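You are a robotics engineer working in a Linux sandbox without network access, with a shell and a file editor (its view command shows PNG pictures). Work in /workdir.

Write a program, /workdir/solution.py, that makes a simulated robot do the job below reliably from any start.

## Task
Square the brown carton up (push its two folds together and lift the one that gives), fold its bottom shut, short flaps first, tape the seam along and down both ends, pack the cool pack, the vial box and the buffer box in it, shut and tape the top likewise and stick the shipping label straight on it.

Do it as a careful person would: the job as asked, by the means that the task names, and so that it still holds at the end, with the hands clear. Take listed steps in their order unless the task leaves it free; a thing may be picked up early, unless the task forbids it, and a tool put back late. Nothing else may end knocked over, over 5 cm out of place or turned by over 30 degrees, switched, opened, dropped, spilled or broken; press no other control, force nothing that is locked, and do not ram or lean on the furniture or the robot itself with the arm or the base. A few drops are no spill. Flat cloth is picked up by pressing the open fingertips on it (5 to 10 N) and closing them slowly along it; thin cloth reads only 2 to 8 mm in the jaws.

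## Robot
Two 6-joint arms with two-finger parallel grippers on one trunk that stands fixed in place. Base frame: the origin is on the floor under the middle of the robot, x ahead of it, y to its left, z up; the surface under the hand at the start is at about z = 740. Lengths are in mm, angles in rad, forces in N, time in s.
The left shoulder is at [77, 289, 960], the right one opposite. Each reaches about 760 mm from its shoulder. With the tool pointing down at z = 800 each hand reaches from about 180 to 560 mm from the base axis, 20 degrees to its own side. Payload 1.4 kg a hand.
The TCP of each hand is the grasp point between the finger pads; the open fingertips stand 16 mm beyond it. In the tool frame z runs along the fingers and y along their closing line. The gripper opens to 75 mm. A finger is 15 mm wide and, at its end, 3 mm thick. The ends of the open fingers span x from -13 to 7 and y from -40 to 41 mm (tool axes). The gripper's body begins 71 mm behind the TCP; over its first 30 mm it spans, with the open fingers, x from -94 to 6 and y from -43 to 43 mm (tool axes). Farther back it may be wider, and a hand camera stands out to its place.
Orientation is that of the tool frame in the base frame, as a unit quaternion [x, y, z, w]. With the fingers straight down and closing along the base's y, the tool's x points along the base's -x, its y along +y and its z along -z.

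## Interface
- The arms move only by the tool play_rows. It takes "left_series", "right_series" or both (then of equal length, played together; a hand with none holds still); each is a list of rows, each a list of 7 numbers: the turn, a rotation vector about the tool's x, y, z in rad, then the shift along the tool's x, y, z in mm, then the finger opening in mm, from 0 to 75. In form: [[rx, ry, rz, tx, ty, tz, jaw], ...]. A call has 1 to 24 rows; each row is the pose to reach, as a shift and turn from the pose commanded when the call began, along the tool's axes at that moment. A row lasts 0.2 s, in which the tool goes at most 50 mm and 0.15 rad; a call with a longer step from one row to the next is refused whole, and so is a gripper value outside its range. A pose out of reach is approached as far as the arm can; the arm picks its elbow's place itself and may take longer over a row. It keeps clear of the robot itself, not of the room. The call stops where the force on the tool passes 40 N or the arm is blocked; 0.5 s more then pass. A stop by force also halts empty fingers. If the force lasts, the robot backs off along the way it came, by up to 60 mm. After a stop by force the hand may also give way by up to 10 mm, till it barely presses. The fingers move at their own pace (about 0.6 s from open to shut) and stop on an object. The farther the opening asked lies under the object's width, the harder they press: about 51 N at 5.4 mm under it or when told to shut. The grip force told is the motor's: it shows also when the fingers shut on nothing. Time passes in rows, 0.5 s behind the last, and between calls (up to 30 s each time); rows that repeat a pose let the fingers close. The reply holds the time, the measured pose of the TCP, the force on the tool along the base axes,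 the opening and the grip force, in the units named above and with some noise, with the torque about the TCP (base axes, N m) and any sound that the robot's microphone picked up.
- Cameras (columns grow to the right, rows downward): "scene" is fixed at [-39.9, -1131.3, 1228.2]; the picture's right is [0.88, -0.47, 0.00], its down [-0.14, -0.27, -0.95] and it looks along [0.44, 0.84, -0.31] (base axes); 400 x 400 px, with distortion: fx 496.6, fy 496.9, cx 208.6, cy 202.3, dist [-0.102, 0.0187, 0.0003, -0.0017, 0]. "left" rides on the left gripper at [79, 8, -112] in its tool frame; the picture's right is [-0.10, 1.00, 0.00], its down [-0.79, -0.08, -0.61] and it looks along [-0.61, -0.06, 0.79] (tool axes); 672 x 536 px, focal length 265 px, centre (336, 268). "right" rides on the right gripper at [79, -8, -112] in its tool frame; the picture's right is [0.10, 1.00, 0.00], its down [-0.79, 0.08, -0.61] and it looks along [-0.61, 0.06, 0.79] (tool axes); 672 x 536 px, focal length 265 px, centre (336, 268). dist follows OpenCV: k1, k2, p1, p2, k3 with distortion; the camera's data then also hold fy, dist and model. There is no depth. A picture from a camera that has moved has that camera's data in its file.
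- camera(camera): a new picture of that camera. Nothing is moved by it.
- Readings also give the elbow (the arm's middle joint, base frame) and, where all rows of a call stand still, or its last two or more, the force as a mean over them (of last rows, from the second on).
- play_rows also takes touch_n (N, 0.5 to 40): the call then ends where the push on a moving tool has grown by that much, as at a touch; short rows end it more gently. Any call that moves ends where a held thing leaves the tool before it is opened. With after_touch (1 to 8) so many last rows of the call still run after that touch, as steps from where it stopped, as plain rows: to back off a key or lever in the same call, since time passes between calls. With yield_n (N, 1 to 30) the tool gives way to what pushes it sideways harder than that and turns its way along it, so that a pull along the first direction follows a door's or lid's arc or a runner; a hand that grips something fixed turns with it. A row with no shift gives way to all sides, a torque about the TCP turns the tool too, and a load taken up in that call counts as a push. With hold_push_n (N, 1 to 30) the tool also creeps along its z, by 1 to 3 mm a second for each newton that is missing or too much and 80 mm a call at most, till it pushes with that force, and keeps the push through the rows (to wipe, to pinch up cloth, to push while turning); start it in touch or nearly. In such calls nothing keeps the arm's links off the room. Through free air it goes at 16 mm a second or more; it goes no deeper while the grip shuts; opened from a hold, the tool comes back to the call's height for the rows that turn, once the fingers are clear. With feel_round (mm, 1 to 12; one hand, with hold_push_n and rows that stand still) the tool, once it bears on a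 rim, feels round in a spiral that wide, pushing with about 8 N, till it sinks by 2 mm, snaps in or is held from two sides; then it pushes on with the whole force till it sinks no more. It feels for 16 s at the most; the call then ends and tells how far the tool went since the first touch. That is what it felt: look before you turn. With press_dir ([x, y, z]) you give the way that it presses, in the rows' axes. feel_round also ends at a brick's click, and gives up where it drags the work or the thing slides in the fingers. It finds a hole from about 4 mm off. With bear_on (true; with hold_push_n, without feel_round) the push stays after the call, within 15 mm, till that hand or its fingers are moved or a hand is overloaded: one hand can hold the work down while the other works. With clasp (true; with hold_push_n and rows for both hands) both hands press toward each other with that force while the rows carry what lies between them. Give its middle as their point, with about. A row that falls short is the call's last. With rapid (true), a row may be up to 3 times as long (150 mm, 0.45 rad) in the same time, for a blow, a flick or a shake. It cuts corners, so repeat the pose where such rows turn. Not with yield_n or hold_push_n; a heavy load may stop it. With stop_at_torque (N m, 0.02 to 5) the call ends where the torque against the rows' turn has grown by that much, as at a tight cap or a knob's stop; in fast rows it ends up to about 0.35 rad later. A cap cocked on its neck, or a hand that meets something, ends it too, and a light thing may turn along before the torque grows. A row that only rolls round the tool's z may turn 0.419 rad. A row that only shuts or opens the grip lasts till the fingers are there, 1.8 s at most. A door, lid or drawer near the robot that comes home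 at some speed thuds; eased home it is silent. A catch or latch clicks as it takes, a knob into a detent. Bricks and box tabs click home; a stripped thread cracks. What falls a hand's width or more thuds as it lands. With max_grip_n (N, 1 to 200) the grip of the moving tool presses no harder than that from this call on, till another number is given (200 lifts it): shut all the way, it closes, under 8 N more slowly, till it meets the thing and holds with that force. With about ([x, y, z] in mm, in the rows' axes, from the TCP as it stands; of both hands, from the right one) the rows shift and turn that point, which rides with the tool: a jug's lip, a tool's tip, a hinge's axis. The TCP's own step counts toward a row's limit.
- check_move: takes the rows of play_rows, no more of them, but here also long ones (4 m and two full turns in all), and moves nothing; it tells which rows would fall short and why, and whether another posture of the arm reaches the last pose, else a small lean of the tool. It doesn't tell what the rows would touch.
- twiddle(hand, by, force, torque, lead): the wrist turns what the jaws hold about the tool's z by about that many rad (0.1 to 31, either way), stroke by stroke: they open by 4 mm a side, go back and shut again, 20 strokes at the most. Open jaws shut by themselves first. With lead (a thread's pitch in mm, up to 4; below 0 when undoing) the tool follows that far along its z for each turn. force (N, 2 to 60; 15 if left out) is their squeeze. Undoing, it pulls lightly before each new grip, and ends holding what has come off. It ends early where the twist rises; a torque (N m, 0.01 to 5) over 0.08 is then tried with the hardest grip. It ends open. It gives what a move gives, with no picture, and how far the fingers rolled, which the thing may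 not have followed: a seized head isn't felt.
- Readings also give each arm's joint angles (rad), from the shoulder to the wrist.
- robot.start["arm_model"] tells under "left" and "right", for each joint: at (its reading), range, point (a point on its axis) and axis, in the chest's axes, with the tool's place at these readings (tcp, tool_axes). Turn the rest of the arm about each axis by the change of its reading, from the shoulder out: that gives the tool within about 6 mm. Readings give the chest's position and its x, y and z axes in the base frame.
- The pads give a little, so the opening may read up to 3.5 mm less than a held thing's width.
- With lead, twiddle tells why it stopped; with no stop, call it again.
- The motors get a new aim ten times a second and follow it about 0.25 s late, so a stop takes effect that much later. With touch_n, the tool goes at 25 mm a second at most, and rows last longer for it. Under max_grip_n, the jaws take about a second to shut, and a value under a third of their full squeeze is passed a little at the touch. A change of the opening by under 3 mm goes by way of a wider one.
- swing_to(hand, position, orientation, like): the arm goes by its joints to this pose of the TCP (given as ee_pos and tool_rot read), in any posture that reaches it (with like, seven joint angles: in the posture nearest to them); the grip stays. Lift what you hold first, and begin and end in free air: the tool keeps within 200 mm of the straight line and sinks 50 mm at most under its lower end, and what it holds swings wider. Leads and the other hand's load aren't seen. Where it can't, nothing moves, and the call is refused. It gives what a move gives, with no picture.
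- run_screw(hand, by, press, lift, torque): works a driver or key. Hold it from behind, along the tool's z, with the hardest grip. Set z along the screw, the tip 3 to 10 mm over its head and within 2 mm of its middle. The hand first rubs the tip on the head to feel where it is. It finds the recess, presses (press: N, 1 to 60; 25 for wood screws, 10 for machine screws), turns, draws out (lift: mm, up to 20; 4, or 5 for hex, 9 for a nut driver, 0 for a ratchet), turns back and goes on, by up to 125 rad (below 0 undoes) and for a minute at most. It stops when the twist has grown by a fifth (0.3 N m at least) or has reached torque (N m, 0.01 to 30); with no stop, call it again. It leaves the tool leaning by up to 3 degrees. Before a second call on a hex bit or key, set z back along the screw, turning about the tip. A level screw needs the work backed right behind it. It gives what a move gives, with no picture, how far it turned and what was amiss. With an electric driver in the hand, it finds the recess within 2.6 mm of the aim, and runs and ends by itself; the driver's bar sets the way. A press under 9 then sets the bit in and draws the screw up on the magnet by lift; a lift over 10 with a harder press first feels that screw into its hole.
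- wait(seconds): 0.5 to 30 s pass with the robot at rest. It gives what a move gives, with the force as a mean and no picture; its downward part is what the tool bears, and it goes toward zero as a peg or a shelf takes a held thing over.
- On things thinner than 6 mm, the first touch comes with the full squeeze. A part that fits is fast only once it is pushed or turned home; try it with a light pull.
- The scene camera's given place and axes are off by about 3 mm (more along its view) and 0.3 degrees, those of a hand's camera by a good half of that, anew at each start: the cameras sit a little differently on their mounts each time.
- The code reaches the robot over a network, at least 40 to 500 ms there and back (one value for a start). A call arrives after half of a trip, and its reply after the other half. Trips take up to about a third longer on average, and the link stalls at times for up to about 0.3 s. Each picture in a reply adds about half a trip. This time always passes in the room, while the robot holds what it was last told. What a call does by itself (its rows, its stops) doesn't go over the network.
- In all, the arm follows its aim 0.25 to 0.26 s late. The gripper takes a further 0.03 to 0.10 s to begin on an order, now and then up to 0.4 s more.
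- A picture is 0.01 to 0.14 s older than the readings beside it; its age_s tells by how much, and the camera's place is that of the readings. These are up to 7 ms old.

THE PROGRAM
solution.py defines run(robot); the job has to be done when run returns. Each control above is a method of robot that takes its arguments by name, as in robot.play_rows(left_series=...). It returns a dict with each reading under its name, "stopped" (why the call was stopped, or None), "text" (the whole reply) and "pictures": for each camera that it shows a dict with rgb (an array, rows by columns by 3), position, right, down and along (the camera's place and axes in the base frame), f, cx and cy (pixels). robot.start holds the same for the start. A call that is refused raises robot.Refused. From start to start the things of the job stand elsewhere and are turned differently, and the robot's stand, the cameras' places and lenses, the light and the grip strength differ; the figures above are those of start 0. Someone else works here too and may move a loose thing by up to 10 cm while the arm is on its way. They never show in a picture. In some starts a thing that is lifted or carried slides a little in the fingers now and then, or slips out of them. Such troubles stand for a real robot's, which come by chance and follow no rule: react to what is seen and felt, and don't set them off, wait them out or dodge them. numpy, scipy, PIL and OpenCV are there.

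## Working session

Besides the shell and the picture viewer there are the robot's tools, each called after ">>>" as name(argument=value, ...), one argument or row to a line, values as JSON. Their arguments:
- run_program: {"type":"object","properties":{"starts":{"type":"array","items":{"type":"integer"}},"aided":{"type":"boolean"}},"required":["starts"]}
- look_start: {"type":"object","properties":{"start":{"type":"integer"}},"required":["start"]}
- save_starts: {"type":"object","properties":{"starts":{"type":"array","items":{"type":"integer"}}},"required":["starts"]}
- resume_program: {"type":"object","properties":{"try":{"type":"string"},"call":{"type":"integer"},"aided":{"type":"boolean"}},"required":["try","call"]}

Start 0 reads:
t: 0.0
left_ee_pos: [315.1, 114.5, 955.5]
left_tool_rot: [0.0, 1.0, 0.003, 0.004]
left_ft_force: [-0.2, 0.0, -0.2]
left_ft_torque: [-0.01, 0.02, 0.0]
left_width: 75.0
left_grip_force: 0.0
left_joint angles: [0.559, 0.305, 0.0, 1.567, 1.264, 1.58, 0.559]
left_elbow: [144.3, 246.2, 1210.6]
right_ee_pos: [304.2, -138.7, 956.4]
right_tool_rot: [-0.001, 1.0, 0.006, 0.003]
right_ft_force: [0.0, 0.1, -0.5]
right_ft_torque: [0.0, -0.02, 0.04]
right_width: 75.2
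right_grip_force: 0.0
right_joint angles: [0.508, 0.215, 0.0, 1.679, 1.237, 1.564, 0.504]
right_elbow: [125.9, -262.4, 1219.7]
chest position: [-0.1, -0.2, 960.0]
chest axes: [[1.0, 0.0, 0.0], [0.0, 1.0, 0.0], [0.0, 0.0, 1.0]]
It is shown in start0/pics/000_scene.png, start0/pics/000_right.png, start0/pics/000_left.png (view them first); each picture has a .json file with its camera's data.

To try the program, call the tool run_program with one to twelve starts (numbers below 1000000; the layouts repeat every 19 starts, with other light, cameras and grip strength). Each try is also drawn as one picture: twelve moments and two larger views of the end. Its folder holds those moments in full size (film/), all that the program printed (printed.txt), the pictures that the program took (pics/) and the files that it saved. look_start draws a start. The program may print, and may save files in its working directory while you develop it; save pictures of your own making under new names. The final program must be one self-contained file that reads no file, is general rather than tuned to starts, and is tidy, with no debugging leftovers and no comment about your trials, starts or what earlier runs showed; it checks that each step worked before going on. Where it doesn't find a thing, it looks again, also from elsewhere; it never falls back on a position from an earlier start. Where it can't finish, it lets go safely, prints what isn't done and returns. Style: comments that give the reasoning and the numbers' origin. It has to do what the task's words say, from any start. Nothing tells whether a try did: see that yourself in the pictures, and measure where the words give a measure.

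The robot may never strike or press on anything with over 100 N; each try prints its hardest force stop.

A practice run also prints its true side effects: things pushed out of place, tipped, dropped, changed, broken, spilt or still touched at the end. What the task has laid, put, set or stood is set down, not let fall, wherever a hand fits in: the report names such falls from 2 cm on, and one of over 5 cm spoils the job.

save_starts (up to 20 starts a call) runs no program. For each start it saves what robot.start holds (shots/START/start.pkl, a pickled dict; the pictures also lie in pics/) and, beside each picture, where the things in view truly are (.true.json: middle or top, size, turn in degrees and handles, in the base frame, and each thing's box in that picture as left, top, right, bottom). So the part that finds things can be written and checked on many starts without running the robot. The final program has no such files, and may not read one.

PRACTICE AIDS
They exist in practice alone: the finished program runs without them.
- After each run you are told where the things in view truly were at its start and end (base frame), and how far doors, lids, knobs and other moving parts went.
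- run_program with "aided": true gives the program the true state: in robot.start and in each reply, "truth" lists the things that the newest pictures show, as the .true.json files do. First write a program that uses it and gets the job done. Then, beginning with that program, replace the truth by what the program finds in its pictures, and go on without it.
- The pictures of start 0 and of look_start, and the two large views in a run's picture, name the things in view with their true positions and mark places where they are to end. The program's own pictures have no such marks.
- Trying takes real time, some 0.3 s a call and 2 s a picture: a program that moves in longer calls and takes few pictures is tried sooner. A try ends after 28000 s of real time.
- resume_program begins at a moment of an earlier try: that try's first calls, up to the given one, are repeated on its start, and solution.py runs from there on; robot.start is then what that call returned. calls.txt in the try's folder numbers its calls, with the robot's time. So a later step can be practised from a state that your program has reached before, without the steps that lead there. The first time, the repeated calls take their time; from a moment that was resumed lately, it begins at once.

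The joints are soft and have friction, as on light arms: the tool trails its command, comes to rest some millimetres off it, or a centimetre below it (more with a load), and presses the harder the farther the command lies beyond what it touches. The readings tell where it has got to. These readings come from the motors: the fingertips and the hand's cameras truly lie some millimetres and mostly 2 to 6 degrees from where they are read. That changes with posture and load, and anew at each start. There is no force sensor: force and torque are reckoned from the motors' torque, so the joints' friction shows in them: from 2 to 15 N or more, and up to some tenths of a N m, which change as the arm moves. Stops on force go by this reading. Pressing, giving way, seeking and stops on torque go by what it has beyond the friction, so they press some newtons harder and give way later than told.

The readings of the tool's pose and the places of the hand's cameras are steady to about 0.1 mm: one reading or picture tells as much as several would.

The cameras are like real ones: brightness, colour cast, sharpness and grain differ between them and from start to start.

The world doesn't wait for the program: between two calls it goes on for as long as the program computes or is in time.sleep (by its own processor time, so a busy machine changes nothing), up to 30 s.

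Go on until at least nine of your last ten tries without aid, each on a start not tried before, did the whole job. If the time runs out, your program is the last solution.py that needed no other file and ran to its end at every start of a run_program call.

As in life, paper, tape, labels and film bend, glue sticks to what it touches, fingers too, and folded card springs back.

```bash
cd /workdir; ls -laR . | head -50; cat start0/pics/*.json; nproc; free -g; python3 -V
```

```text
.:
total 16
drwxr-xr-x  4 agent agent 4096 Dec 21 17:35 .
drwxr-xr-x 22 root  root  4096 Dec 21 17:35 ..
drwxr-xr-x  2 agent agent 4096 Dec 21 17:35 pics
drwxr-xr-x  3 agent agent 4096 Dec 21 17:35 start0

./pics:
total 8
drwxr-xr-x 2 agent agent 4096 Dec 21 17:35 .
drwxr-xr-x 4 agent agent 4096 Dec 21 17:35 ..

./start0:
total 12
drwxr-xr-x 3 agent agent 4096 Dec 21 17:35 .
drwxr-xr-x 4 agent agent 4096 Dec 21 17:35 ..
drwxr-xr-x 2 agent agent 4096 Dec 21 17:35 pics

./start0/pics:
total 1044
drwxr-xr-x 2 agent agent   4096 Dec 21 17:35 .
drwxr-xr-x 3 agent agent   4096 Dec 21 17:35 ..
-rw-r--r-- 1 agent agent    197 Jan  1  1970 000_left.json
-rw-r--r-- 1 agent agent 406026 Jan  1  1970 000_left.png
-rw-r--r-- 1 agent agent    197 Jan  1  1970 000_right.json
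-rw-r--r-- 1 agent agent 412798 Jan  1  1970 000_right.png
-rw-r--r-- 1 agent agent    275 Jan  1  1970 000_scene.json
-rw-r--r-- 1 agent agent 222966 Jan  1  1970 000_scene.png
{"position": [235.8, 122.1, 1066.9], "right": [0.0982, 0.9951, 0.0052], "down": [0.7824, -0.0805, 0.6174], "along": [0.6149, -0.0565, -0.7866], "f": 264.8, "cx": 336.0, "cy": 268.0, "age_s": 0.019}{"position": [224.7, -147.7, 1068.2], "right": [-0.0988, 0.9951, 0.0107], "down": [0.7839, 0.0713, 0.6168], "along": [0.6129, 0.0694, -0.7871], "f": 264.8, "cx": 336.0, "cy": 268.0, "age_s": 0.016}{"position": [-39.9, -1131.3, 1228.2], "right": [0.8844, -0.4668, 0.0], "down": [-0.1449, -0.2744, -0.9506], "along": [0.4438, 0.8407, -0.3103], "f": 496.6, "cx": 208.6, "cy": 202.3, "fy": 496.9, "dist": [-0.102, 0.0187, 0.0003, -0.0017, 0], "model": "radial", "age_s": 0.11}2
               total        used        free      shared  buff/cache   available
Mem:               3           0           3           0           0           3
Swap:              0           0           0
Python 3.13.15
```

View /workdir/start0/pics/000_scene.png

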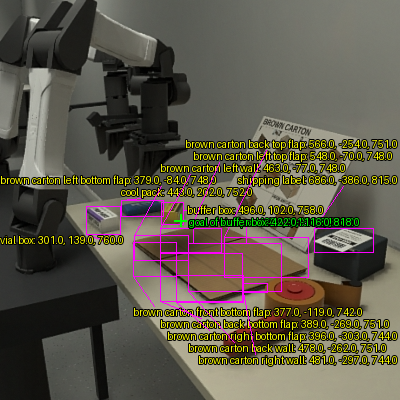

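View /workdir/start0/pics/000_left.png

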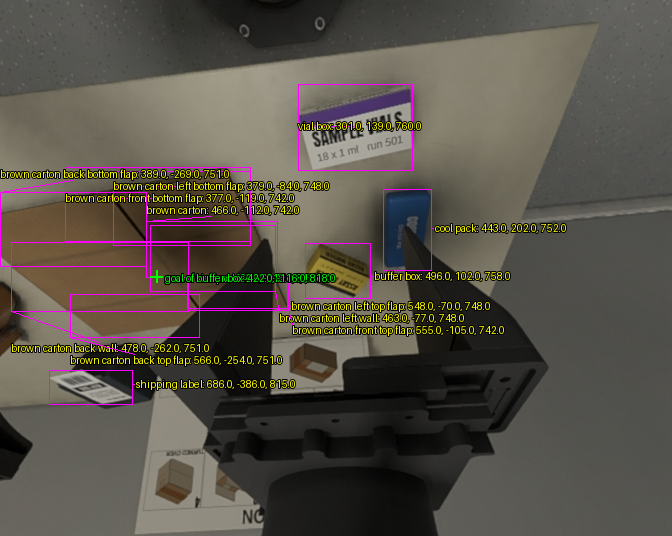

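View /workdir/start0/pics/000_right.png

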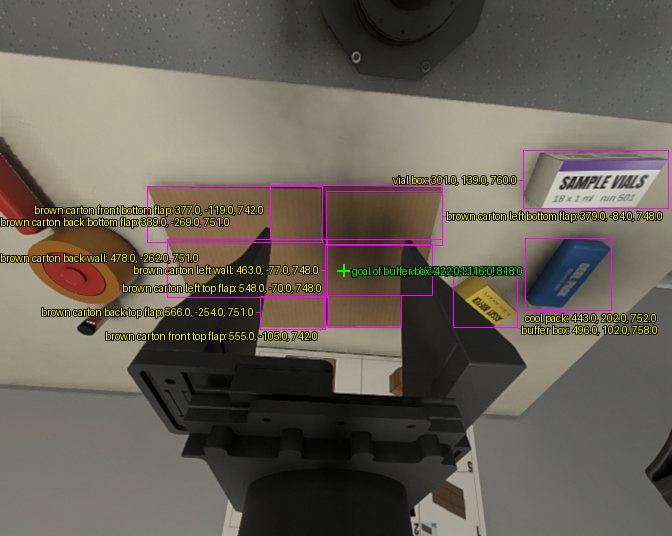

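>>> save_starts(
  starts=[0,1,2,3,4,5,6,7,8,9,10,11,12,13,14,15,16,17,18],
)

```text
shots/0: start.pkl, pics/000_scene.true.json, pics/000_right.true.json, pics/000_left.true.json
shots/1: start.pkl, pics/000_scene.true.json, pics/000_right.true.json, pics/000_left.true.json
shots/2: start.pkl, pics/000_scene.true.json, pics/000_right.true.json, pics/000_left.true.json
shots/3: start.pkl, pics/000_scene.true.json, pics/000_right.true.json, pics/000_left.true.json
shots/4: start.pkl, pics/000_scene.true.json, pics/000_right.true.json, pics/000_left.true.json
shots/5: start.pkl, pics/000_scene.true.json, pics/000_right.true.json, pics/000_left.true.json
shots/6: start.pkl, pics/000_scene.true.json, pics/000_right.true.json, pics/000_left.true.json
shots/7: start.pkl, pics/000_scene.true.json, pics/000_right.true.json, pics/000_left.true.json
shots/8: start.pkl, pics/000_scene.true.json, pics/000_right.true.json, pics/000_left.true.json
shots/9: start.pkl, pics/000_scene.true.json, pics/000_right.true.json, pics/000_left.true.json
shots/10: start.pkl, pics/000_scene.true.json, pics/000_right.true.json, pics/000_left.true.json
shots/11: start.pkl, pics/000_scene.true.json, pics/000_right.true.json, pics/000_left.true.json
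shots/12: start.pkl, pics/000_scene.true.json, pics/000_right.true.json, pics/000_left.true.json
shots/13: start.pkl, pics/000_scene.true.json, pics/000_right.true.json, pics/000_left.true.json
shots/14: start.pkl, pics/000_scene.true.json, pics/000_right.true.json, pics/000_left.true.json
shots/15: start.pkl, pics/000_scene.true.json, pics/000_right.true.json, pics/000_left.true.json
shots/16: start.pkl, pics/000_scene.true.json, pics/000_right.true.json, pics/000_left.true.json
shots/17: start.pkl, pics/000_scene.true.json, pics/000_right.true.json, pics/000_left.true.json
shots/18: start.pkl, pics/000_scene.true.json, pics/000_right.true.json, pics/000_left.true.json
```

```bash
cd /workdir; ls -R shots/0; cat shots/0/pics/000_scene.true.json; echo; cat shots/0/pics/000_right.true.json; echo; python3 -c "
import pickle
s=pickle.load(open('shots/0/start.pkl','rb'))
for k,v in s.items():
    if k=='pictures':
        for c,p in v.items(): print(c,{a:(b if a!='rgb' else b.shape) for a,b in p.items()})
    else: print(k,':',v)
"; pip list 2>/dev/null
```

```text
shots/0:
pics
start.pkl

shots/0/pics:
000_left.json
000_left.png
000_left.true.json
000_right.json
000_right.png
000_right.true.json
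000_scene.json
000_scene.png
000_scene.true.json
{"time_s": 0.0, "things": [{"name": "brown carton", "centre": [466.0, -112.0, 742.0], "size": [220.0, 101.0, 4.0], "yaw": -85.0, "tilt": 0, "foot_top_z": [740.0, 743.0]}, {"name": "cool pack", "centre": [443.0, 202.0, 752.0], "size": [122.0, 55.0, 24.0], "yaw": 0.0, "tilt": 0, "foot_top_z": [740.0, 764.0], "box": [121, 200, 163, 216]}, {"name": "brown carton inside", "top": [422.0, -116.0, 818.0], "size": [208.0, 138.0], "yaw": -85.0}, {"name": "vial box", "centre": [301.0, 139.0, 760.0], "size": [105.0, 52.0, 40.0], "yaw": 96.0, "tilt": 0, "foot_top_z": [740.0, 780.0], "box": [86, 206, 120, 234]}, {"name": "buffer box", "centre": [496.0, 102.0, 758.0], "size": [85.0, 46.0, 36.0], "yaw": -125.0, "tilt": 0, "foot_top_z": [740.0, 776.0], "box": [161, 202, 183, 224]}, {"name": "shipping label", "centre": [686.0, -386.0, 815.0], "size": [76.0, 114.0, 0.0], "yaw": -78.0, "tilt": 0, "foot_top_z": [814.0, 816.0], "box": [314, 228, 373, 252]}, {"name": "brown carton front bottom flap", "centre": [377.0, -119.0, 742.0], "handles": [[345.0, -86.0, 742.0]], "moves": "turns", "axis": [-0.08, 1.0, 0.0], "pivot": [416.0, -116.0, 742.0], "now": 0.0, "shut_open": [90.0, 0.0], "box": [133, 242, 176, 276]}, {"name": "brown carton left bottom flap", "centre": [379.0, -84.0, 748.0], "handles": [[351.0, -110.0, 749.0]], "moves": "turns", "axis": [0.08, -1.0, 0.03], "pivot": [417.0, -81.0, 748.0], "now": 0.0, "shut_open": [90.0, 0.0], "box": [134, 235, 188, 260]}, {"name": "brown carton back bottom flap", "centre": [389.0, -269.0, 751.0], "handles": [[363.0, -306.0, 751.0]], "moves": "turns", "axis": [0.08, -1.0, 0.0], "pivot": [427.0, -266.0, 751.0], "now": 0.0, "shut_open": [90.0, 0.0], "box": [160, 253, 242, 301]}, {"name": "brown carton left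 wall", "centre": [463.0, -77.0, 748.0], "moves": "turns", "axis": [-1.0, -0.08, 0.0], "pivot": [469.0, -152.0, 749.0], "now": 2.0, "shut_open": [90.0, 0.0], "box": [160, 228, 221, 252]}, {"name": "brown carton right bottom flap", "centre": [396.0, -303.0, 744.0], "handles": [[364.0, -282.0, 744.0]], "moves": "turns", "axis": [-0.08, 1.0, -0.03], "pivot": [434.0, -300.0, 744.0], "now": -0.0, "shut_open": [90.0, 0.0], "box": [176, 275, 243, 302]}, {"name": "brown carton back wall", "centre": [478.0, -262.0, 751.0], "moves": "turns", "axis": [-1.0, -0.08, 0.0], "pivot": [487.0, -371.0, 749.0], "now": 178.0, "shut_open": [90.0, 0.0], "box": [188, 243, 281, 291]}, {"name": "brown carton right wall", "centre": [481.0, -297.0, 744.0], "moves": "turns", "axis": [-1.0, -0.08, 0.0], "pivot": [475.0, -222.0, 743.0], "now": 2.0, "shut_open": [90.0, 0.0], "box": [243, 283, 267, 292]}, {"name": "brown carton left top flap", "centre": [548.0, -70.0, 748.0], "handles": [[578.0, -68.0, 748.0]], "moves": "turns", "axis": [-0.08, 1.0, -0.03], "pivot": [510.0, -73.0, 748.0], "now": 0.0, "shut_open": [90.0, 0.0], "box": [193, 222, 246, 243]}, {"name": "brown carton front top flap", "centre": [555.0, -105.0, 742.0], "handles": [[584.0, -103.0, 742.0]], "moves": "turns", "axis": [0.08, -1.0, 0.0], "pivot": [516.0, -108.0, 742.0], "now": 0.0, "shut_open": [90.0, 0.0]}, {"name": "brown carton back top flap", "centre": [566.0, -254.0, 751.0], "handles": [[596.0, -252.0, 751.0]], "moves": "turns", "axis": [-0.08, 1.0, 0.0], "pivot": [528.0, -257.0, 751.0], "now": 0.0, "shut_open": [90.0, 0.0], "box": [224, 237, 308, 277]}]}
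{"time_s": 0.0, "things": [{"name": "brown carton", "centre": [466.0, -112.0, 742.0], "size": [220.0, 101.0, 4.0], "yaw": -85.0, "tilt": 0, "foot_top_z": [740.0, 743.0]}, {"name": "cool pack", "centre": [443.0, 202.0, 752.0], "size": [122.0, 55.0, 24.0], "yaw": 0.0, "tilt": 0, "foot_top_z": [740.0, 764.0], "box": [525, 238, 611, 310]}, {"name": "brown carton inside", "top": [422.0, -116.0, 818.0], "size": [208.0, 138.0], "yaw": -85.0}, {"name": "vial box", "centre": [301.0, 139.0, 760.0], "size": [105.0, 52.0, 40.0], "yaw": 96.0, "tilt": 0, "foot_top_z": [740.0, 780.0], "box": [523, 150, 668, 208]}, {"name": "buffer box", "centre": [496.0, 102.0, 758.0], "size": [85.0, 46.0, 36.0], "yaw": -125.0, "tilt": 0, "foot_top_z": [740.0, 776.0], "box": [453, 271, 517, 327]}, {"name": "shipping label", "centre": [686.0, -386.0, 815.0], "size": [76.0, 114.0, 0.0], "yaw": -78.0, "tilt": 0, "foot_top_z": [814.0, 816.0]}, {"name": "brown carton front bottom flap", "centre": [377.0, -119.0, 742.0], "handles": [[345.0, -86.0, 742.0]], "moves": "turns", "axis": [-0.08, 1.0, 0.0], "pivot": [416.0, -116.0, 742.0], "now": 0.0, "shut_open": [90.0, 0.0], "box": [270, 185, 442, 239]}, {"name": "brown carton left bottom flap", "centre": [379.0, -84.0, 748.0], "handles": [[351.0, -110.0, 749.0]], "moves": "turns", "axis": [0.08, -1.0, 0.03], "pivot": [417.0, -81.0, 748.0], "now": 0.0, "shut_open": [90.0, 0.0], "box": [326, 191, 442, 245]}, {"name": "brown carton back bottom flap", "centre": [389.0, -269.0, 751.0], "handles": [[363.0, -306.0, 751.0]], "moves": "turns", "axis": [0.08, -1.0, 0.0], "pivot": [427.0, -266.0, 751.0], "now": 0.0, "shut_open": [90.0, 0.0], "box": [147, 186, 322, 242]}, {"name": "brown carton left wall", "centre": [463.0, -77.0, 748.0], "moves": "turns", "axis": [-1.0, -0.08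, 0.0], "pivot": [469.0, -152.0, 749.0], "now": 2.0, "shut_open": [90.0, 0.0], "box": [325, 244, 432, 295]}, {"name": "brown carton right bottom flap", "centre": [396.0, -303.0, 744.0], "handles": [[364.0, -282.0, 744.0]], "moves": "turns", "axis": [-0.08, 1.0, -0.03], "pivot": [434.0, -300.0, 744.0], "now": -0.0, "shut_open": [90.0, 0.0]}, {"name": "brown carton back wall", "centre": [478.0, -262.0, 751.0], "moves": "turns", "axis": [-1.0, -0.08, 0.0], "pivot": [487.0, -371.0, 749.0], "now": 178.0, "shut_open": [90.0, 0.0], "box": [167, 239, 327, 297]}, {"name": "brown carton right wall", "centre": [481.0, -297.0, 744.0], "moves": "turns", "axis": [-1.0, -0.08, 0.0], "pivot": [475.0, -222.0, 743.0], "now": 2.0, "shut_open": [90.0, 0.0]}, {"name": "brown carton left top flap", "centre": [548.0, -70.0, 748.0], "handles": [[578.0, -68.0, 748.0]], "moves": "turns", "axis": [-0.08, 1.0, -0.03], "pivot": [510.0, -73.0, 748.0], "now": 0.0, "shut_open": [90.0, 0.0], "box": [328, 295, 401, 327]}, {"name": "brown carton front top flap", "centre": [555.0, -105.0, 742.0], "handles": [[584.0, -103.0, 742.0]], "moves": "turns", "axis": [0.08, -1.0, 0.0], "pivot": [516.0, -108.0, 742.0], "now": 0.0, "shut_open": [90.0, 0.0], "box": [324, 295, 328, 325]}, {"name": "brown carton back top flap", "centre": [566.0, -254.0, 751.0], "handles": [[596.0, -252.0, 751.0]], "moves": "turns", "axis": [-0.08, 1.0, 0.0], "pivot": [528.0, -257.0, 751.0], "now": 0.0, "shut_open": [90.0, 0.0], "box": [260, 296, 325, 329]}]}
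stopped : None
text : t: 0.0
left_ee_pos: [315.1, 114.5, 955.5]
left_tool_rot: [0.0, 1.0, 0.003, 0.004]
left_ft_force: [-0.2, 0.0, -0.2]
left_ft_torque: [-0.01, 0.02, 0.0]
left_width: 75.0
left_grip_force: 0.0
left_joint angles: [0.559, 0.305, 0.0, 1.567, 1.264, 1.58, 0.559]
left_elbow: [144.3, 246.2, 1210.6]
right_ee_pos: [304.2, -138.7, 956.4]
right_tool_rot: [-0.001, 1.0, 0.006, 0.003]
right_ft_force: [0.0, 0.1, -0.5]
right_ft_torque: [0.0, -0.02, 0.04]
right_width: 75.2
right_grip_force: 0.0
right_joint angles: [0.508, 0.215, 0.0, 1.679, 1.237, 1.564, 0.504]
right_elbow: [125.9, -262.4, 1219.7]
chest position: [-0.1, -0.2, 960.0]
chest axes: [[1.0, 0.0, 0.0], [0.0, 1.0, 0.0], [0.0, 0.0, 1.0]]
t : 0.0
left_ee_pos : [315.1, 114.5, 955.5]
left_tool_rot : [0.0, 1.0, 0.003, 0.004]
left_ft_force : [-0.2, 0.0, -0.2]
left_ft_torque : [-0.01, 0.02, 0.0]
left_width : 75.0
left_grip_force : 0.0
left_joint angles : [0.559, 0.305, 0.0, 1.567, 1.264, 1.58, 0.559]
left_elbow : [144.3, 246.2, 1210.6]
right_ee_pos : [304.2, -138.7, 956.4]
right_tool_rot : [-0.001, 1.0, 0.006, 0.003]
right_ft_force : [0.0, 0.1, -0.5]
right_ft_torque : [0.0, -0.02, 0.04]
right_width : 75.2
right_grip_force : 0.0
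right_joint angles : [0.508, 0.215, 0.0, 1.679, 1.237, 1.564, 0.504]
right_elbow : [125.9, -262.4, 1219.7]
chest position : [-0.1, -0.2, 960.0]
chest axes : [[1.0, 0.0, 0.0], [0.0, 1.0, 0.0], [0.0, 0.0, 1.0]]
scene {'position': array([  -39.9, -1131.3,  1228.2]), 'right': array([ 0.8844, -0.4668,  0.    ]), 'down': array([-0.1449, -0.2744, -0.9506]), 'along': array([ 0.4438,  0.8407, -0.3103]), 'f': 496.6, 'cx': 208.6, 'cy': 202.3, 'fy': 496.9, 'dist': array([-0.102 ,  0.0187,  0.0003, -0.0017,  0.    ]), 'model': 'radial', 'age_s': 0.11, 'rgb': (400, 400, 3)}
right {'position': array([ 224.7, -147.7, 1068.2]), 'right': array([-0.0988,  0.9951,  0.0107]), 'down': array([0.7839, 0.0713, 0.6168]), 'along': array([ 0.6129,  0.0694, -0.7871]), 'f': 264.8, 'cx': 336.0, 'cy': 268.0, 'age_s': 0.016, 'rgb': (536, 672, 3)}
left {'position': array([ 235.8,  122.1, 1066.9]), 'right': array([0.0982, 0.9951, 0.0052]), 'down': array([ 0.7824, -0.0805,  0.6174]), 'along': array([ 0.6149, -0.0565, -0.7866]), 'f': 264.8, 'cx': 336.0, 'cy': 268.0, 'age_s': 0.019, 'rgb': (536, 672, 3)}
arm_model : {'left': {'at': [0.55903, 0.30491, 0.0, 1.56765, 1.26449, 1.57935, 0.55885], 'range': [[-2.58309, 3.01942], [-1.53589, 2.05949], [0.0, 0.0], [0.03491, 3.05433], [-1.53589, 1.53589], [0.03491, 3.10669], [-2.05949, 2.05949]], 'point': [[60.0, 300.0, -40.9], [76.9, 289.4, 0.0], [76.9, 289.4, 0.0], [144.1, 247.3, 251.8], [357.6, 113.8, 236.3], [391.4, 92.7, 162.5], [358.2, 113.8, 127.0]], 'axis': [[0.0, 0.0, -1.0], [0.5304, 0.8478, 0.0], [0.0, 0.0, 0.0], [0.5304, 0.8478, 0.0], [0.5304, 0.8478, 0.0], [0.8478, -0.5303, 0.0046], [-0.0084, -0.0048, 1.0]], 'slides': [False, False, False, False, False, False, False], 'tcp': [315.3, 114.5, -4.4], 'tool_axes': [[-1.0, 0.0001, -0.0084], [0.0, 1.0, 0.0049], [0.0084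, 0.0048, -1.0]]}, 'right': {'at': [0.50702, 0.21502, 0.0, 1.67918, 1.23674, 1.56364, 0.5051], 'range': [[-2.58309, 3.01942], [-1.53589, 2.05949], [0.0, 0.0], [0.03491, 3.05433], [-1.53589, 1.53589], [0.03491, 3.10669], [-2.05949, 2.05949]], 'point': [[60.0, -300.0, -40.9], [77.5, -290.3, 0.0], [77.5, -290.3, 0.0], [126.7, -262.9, 257.9], [346.5, -140.8, 236.9], [381.7, -121.3, 163.4], [347.4, -140.1, 127.6]], 'axis': [[0.0, 0.0, 1.0], [-0.4856, 0.8742, 0.0], [0.0, 0.0, 0.0], [-0.4856, 0.8742, 0.0], [-0.4856, 0.8742, 0.0], [-0.8741, -0.4856, -0.0106], [0.0057, 0.0114, -0.9999]], 'slides': [False, False, False, False, False, False, False], 'tcp': [304.1, -138.7, -3.6], 'tool_axes': [[-1.0, -0.0019, -0.0057], [-0.002, 0.9999, 0.0114], [0.0057, 0.0114, -0.9999]]}}
```

```bash
cd /workdir; mkdir -p tmp; python3 -c "
from PIL import Image
for c in ['scene','left','right']:
    im=Image.open(f'shots/0/pics/000_{c}.png'); k=3 if c=='scene' else 2
    im.resize((im.width*k,im.height*k),Image.LANCZOS).save(f'tmp/s0_{c}.png')
ims=[Image.open(f'shots/{i}/pics/000_scene.png') for i in range(19)]
W=Image.new('RGB',(2000,1600))
for i,im in enumerate(ims): W.paste(im,((i%5)*400,(i//5)*400))
W.save('tmp/all_scene.png')
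"; python3 -c "import numpy,scipy,cv2,PIL;print(numpy.__version__,scipy.__version__,cv2.__version__)"; python3 -c "import mujoco"; python3 -c "import matplotlib"; which gcc g++ cc
```

```text
2.3.5 1.16.1 4.12.0Traceback (most recent call last):
  File "<string>", line 1, in <module>
    import matplotlib
ModuleNotFoundError: No module named 'matplotlib'
which: no gcc in (/usr/local/sbin:/usr/local/bin:/usr/sbin:/usr/bin:/sbin:/bin)
which: no g++ in (/usr/local/sbin:/usr/local/bin:/usr/sbin:/usr/bin:/sbin:/bin)
which: no cc in (/usr/local/sbin:/usr/local/bin:/usr/sbin:/usr/bin:/sbin:/bin)
```

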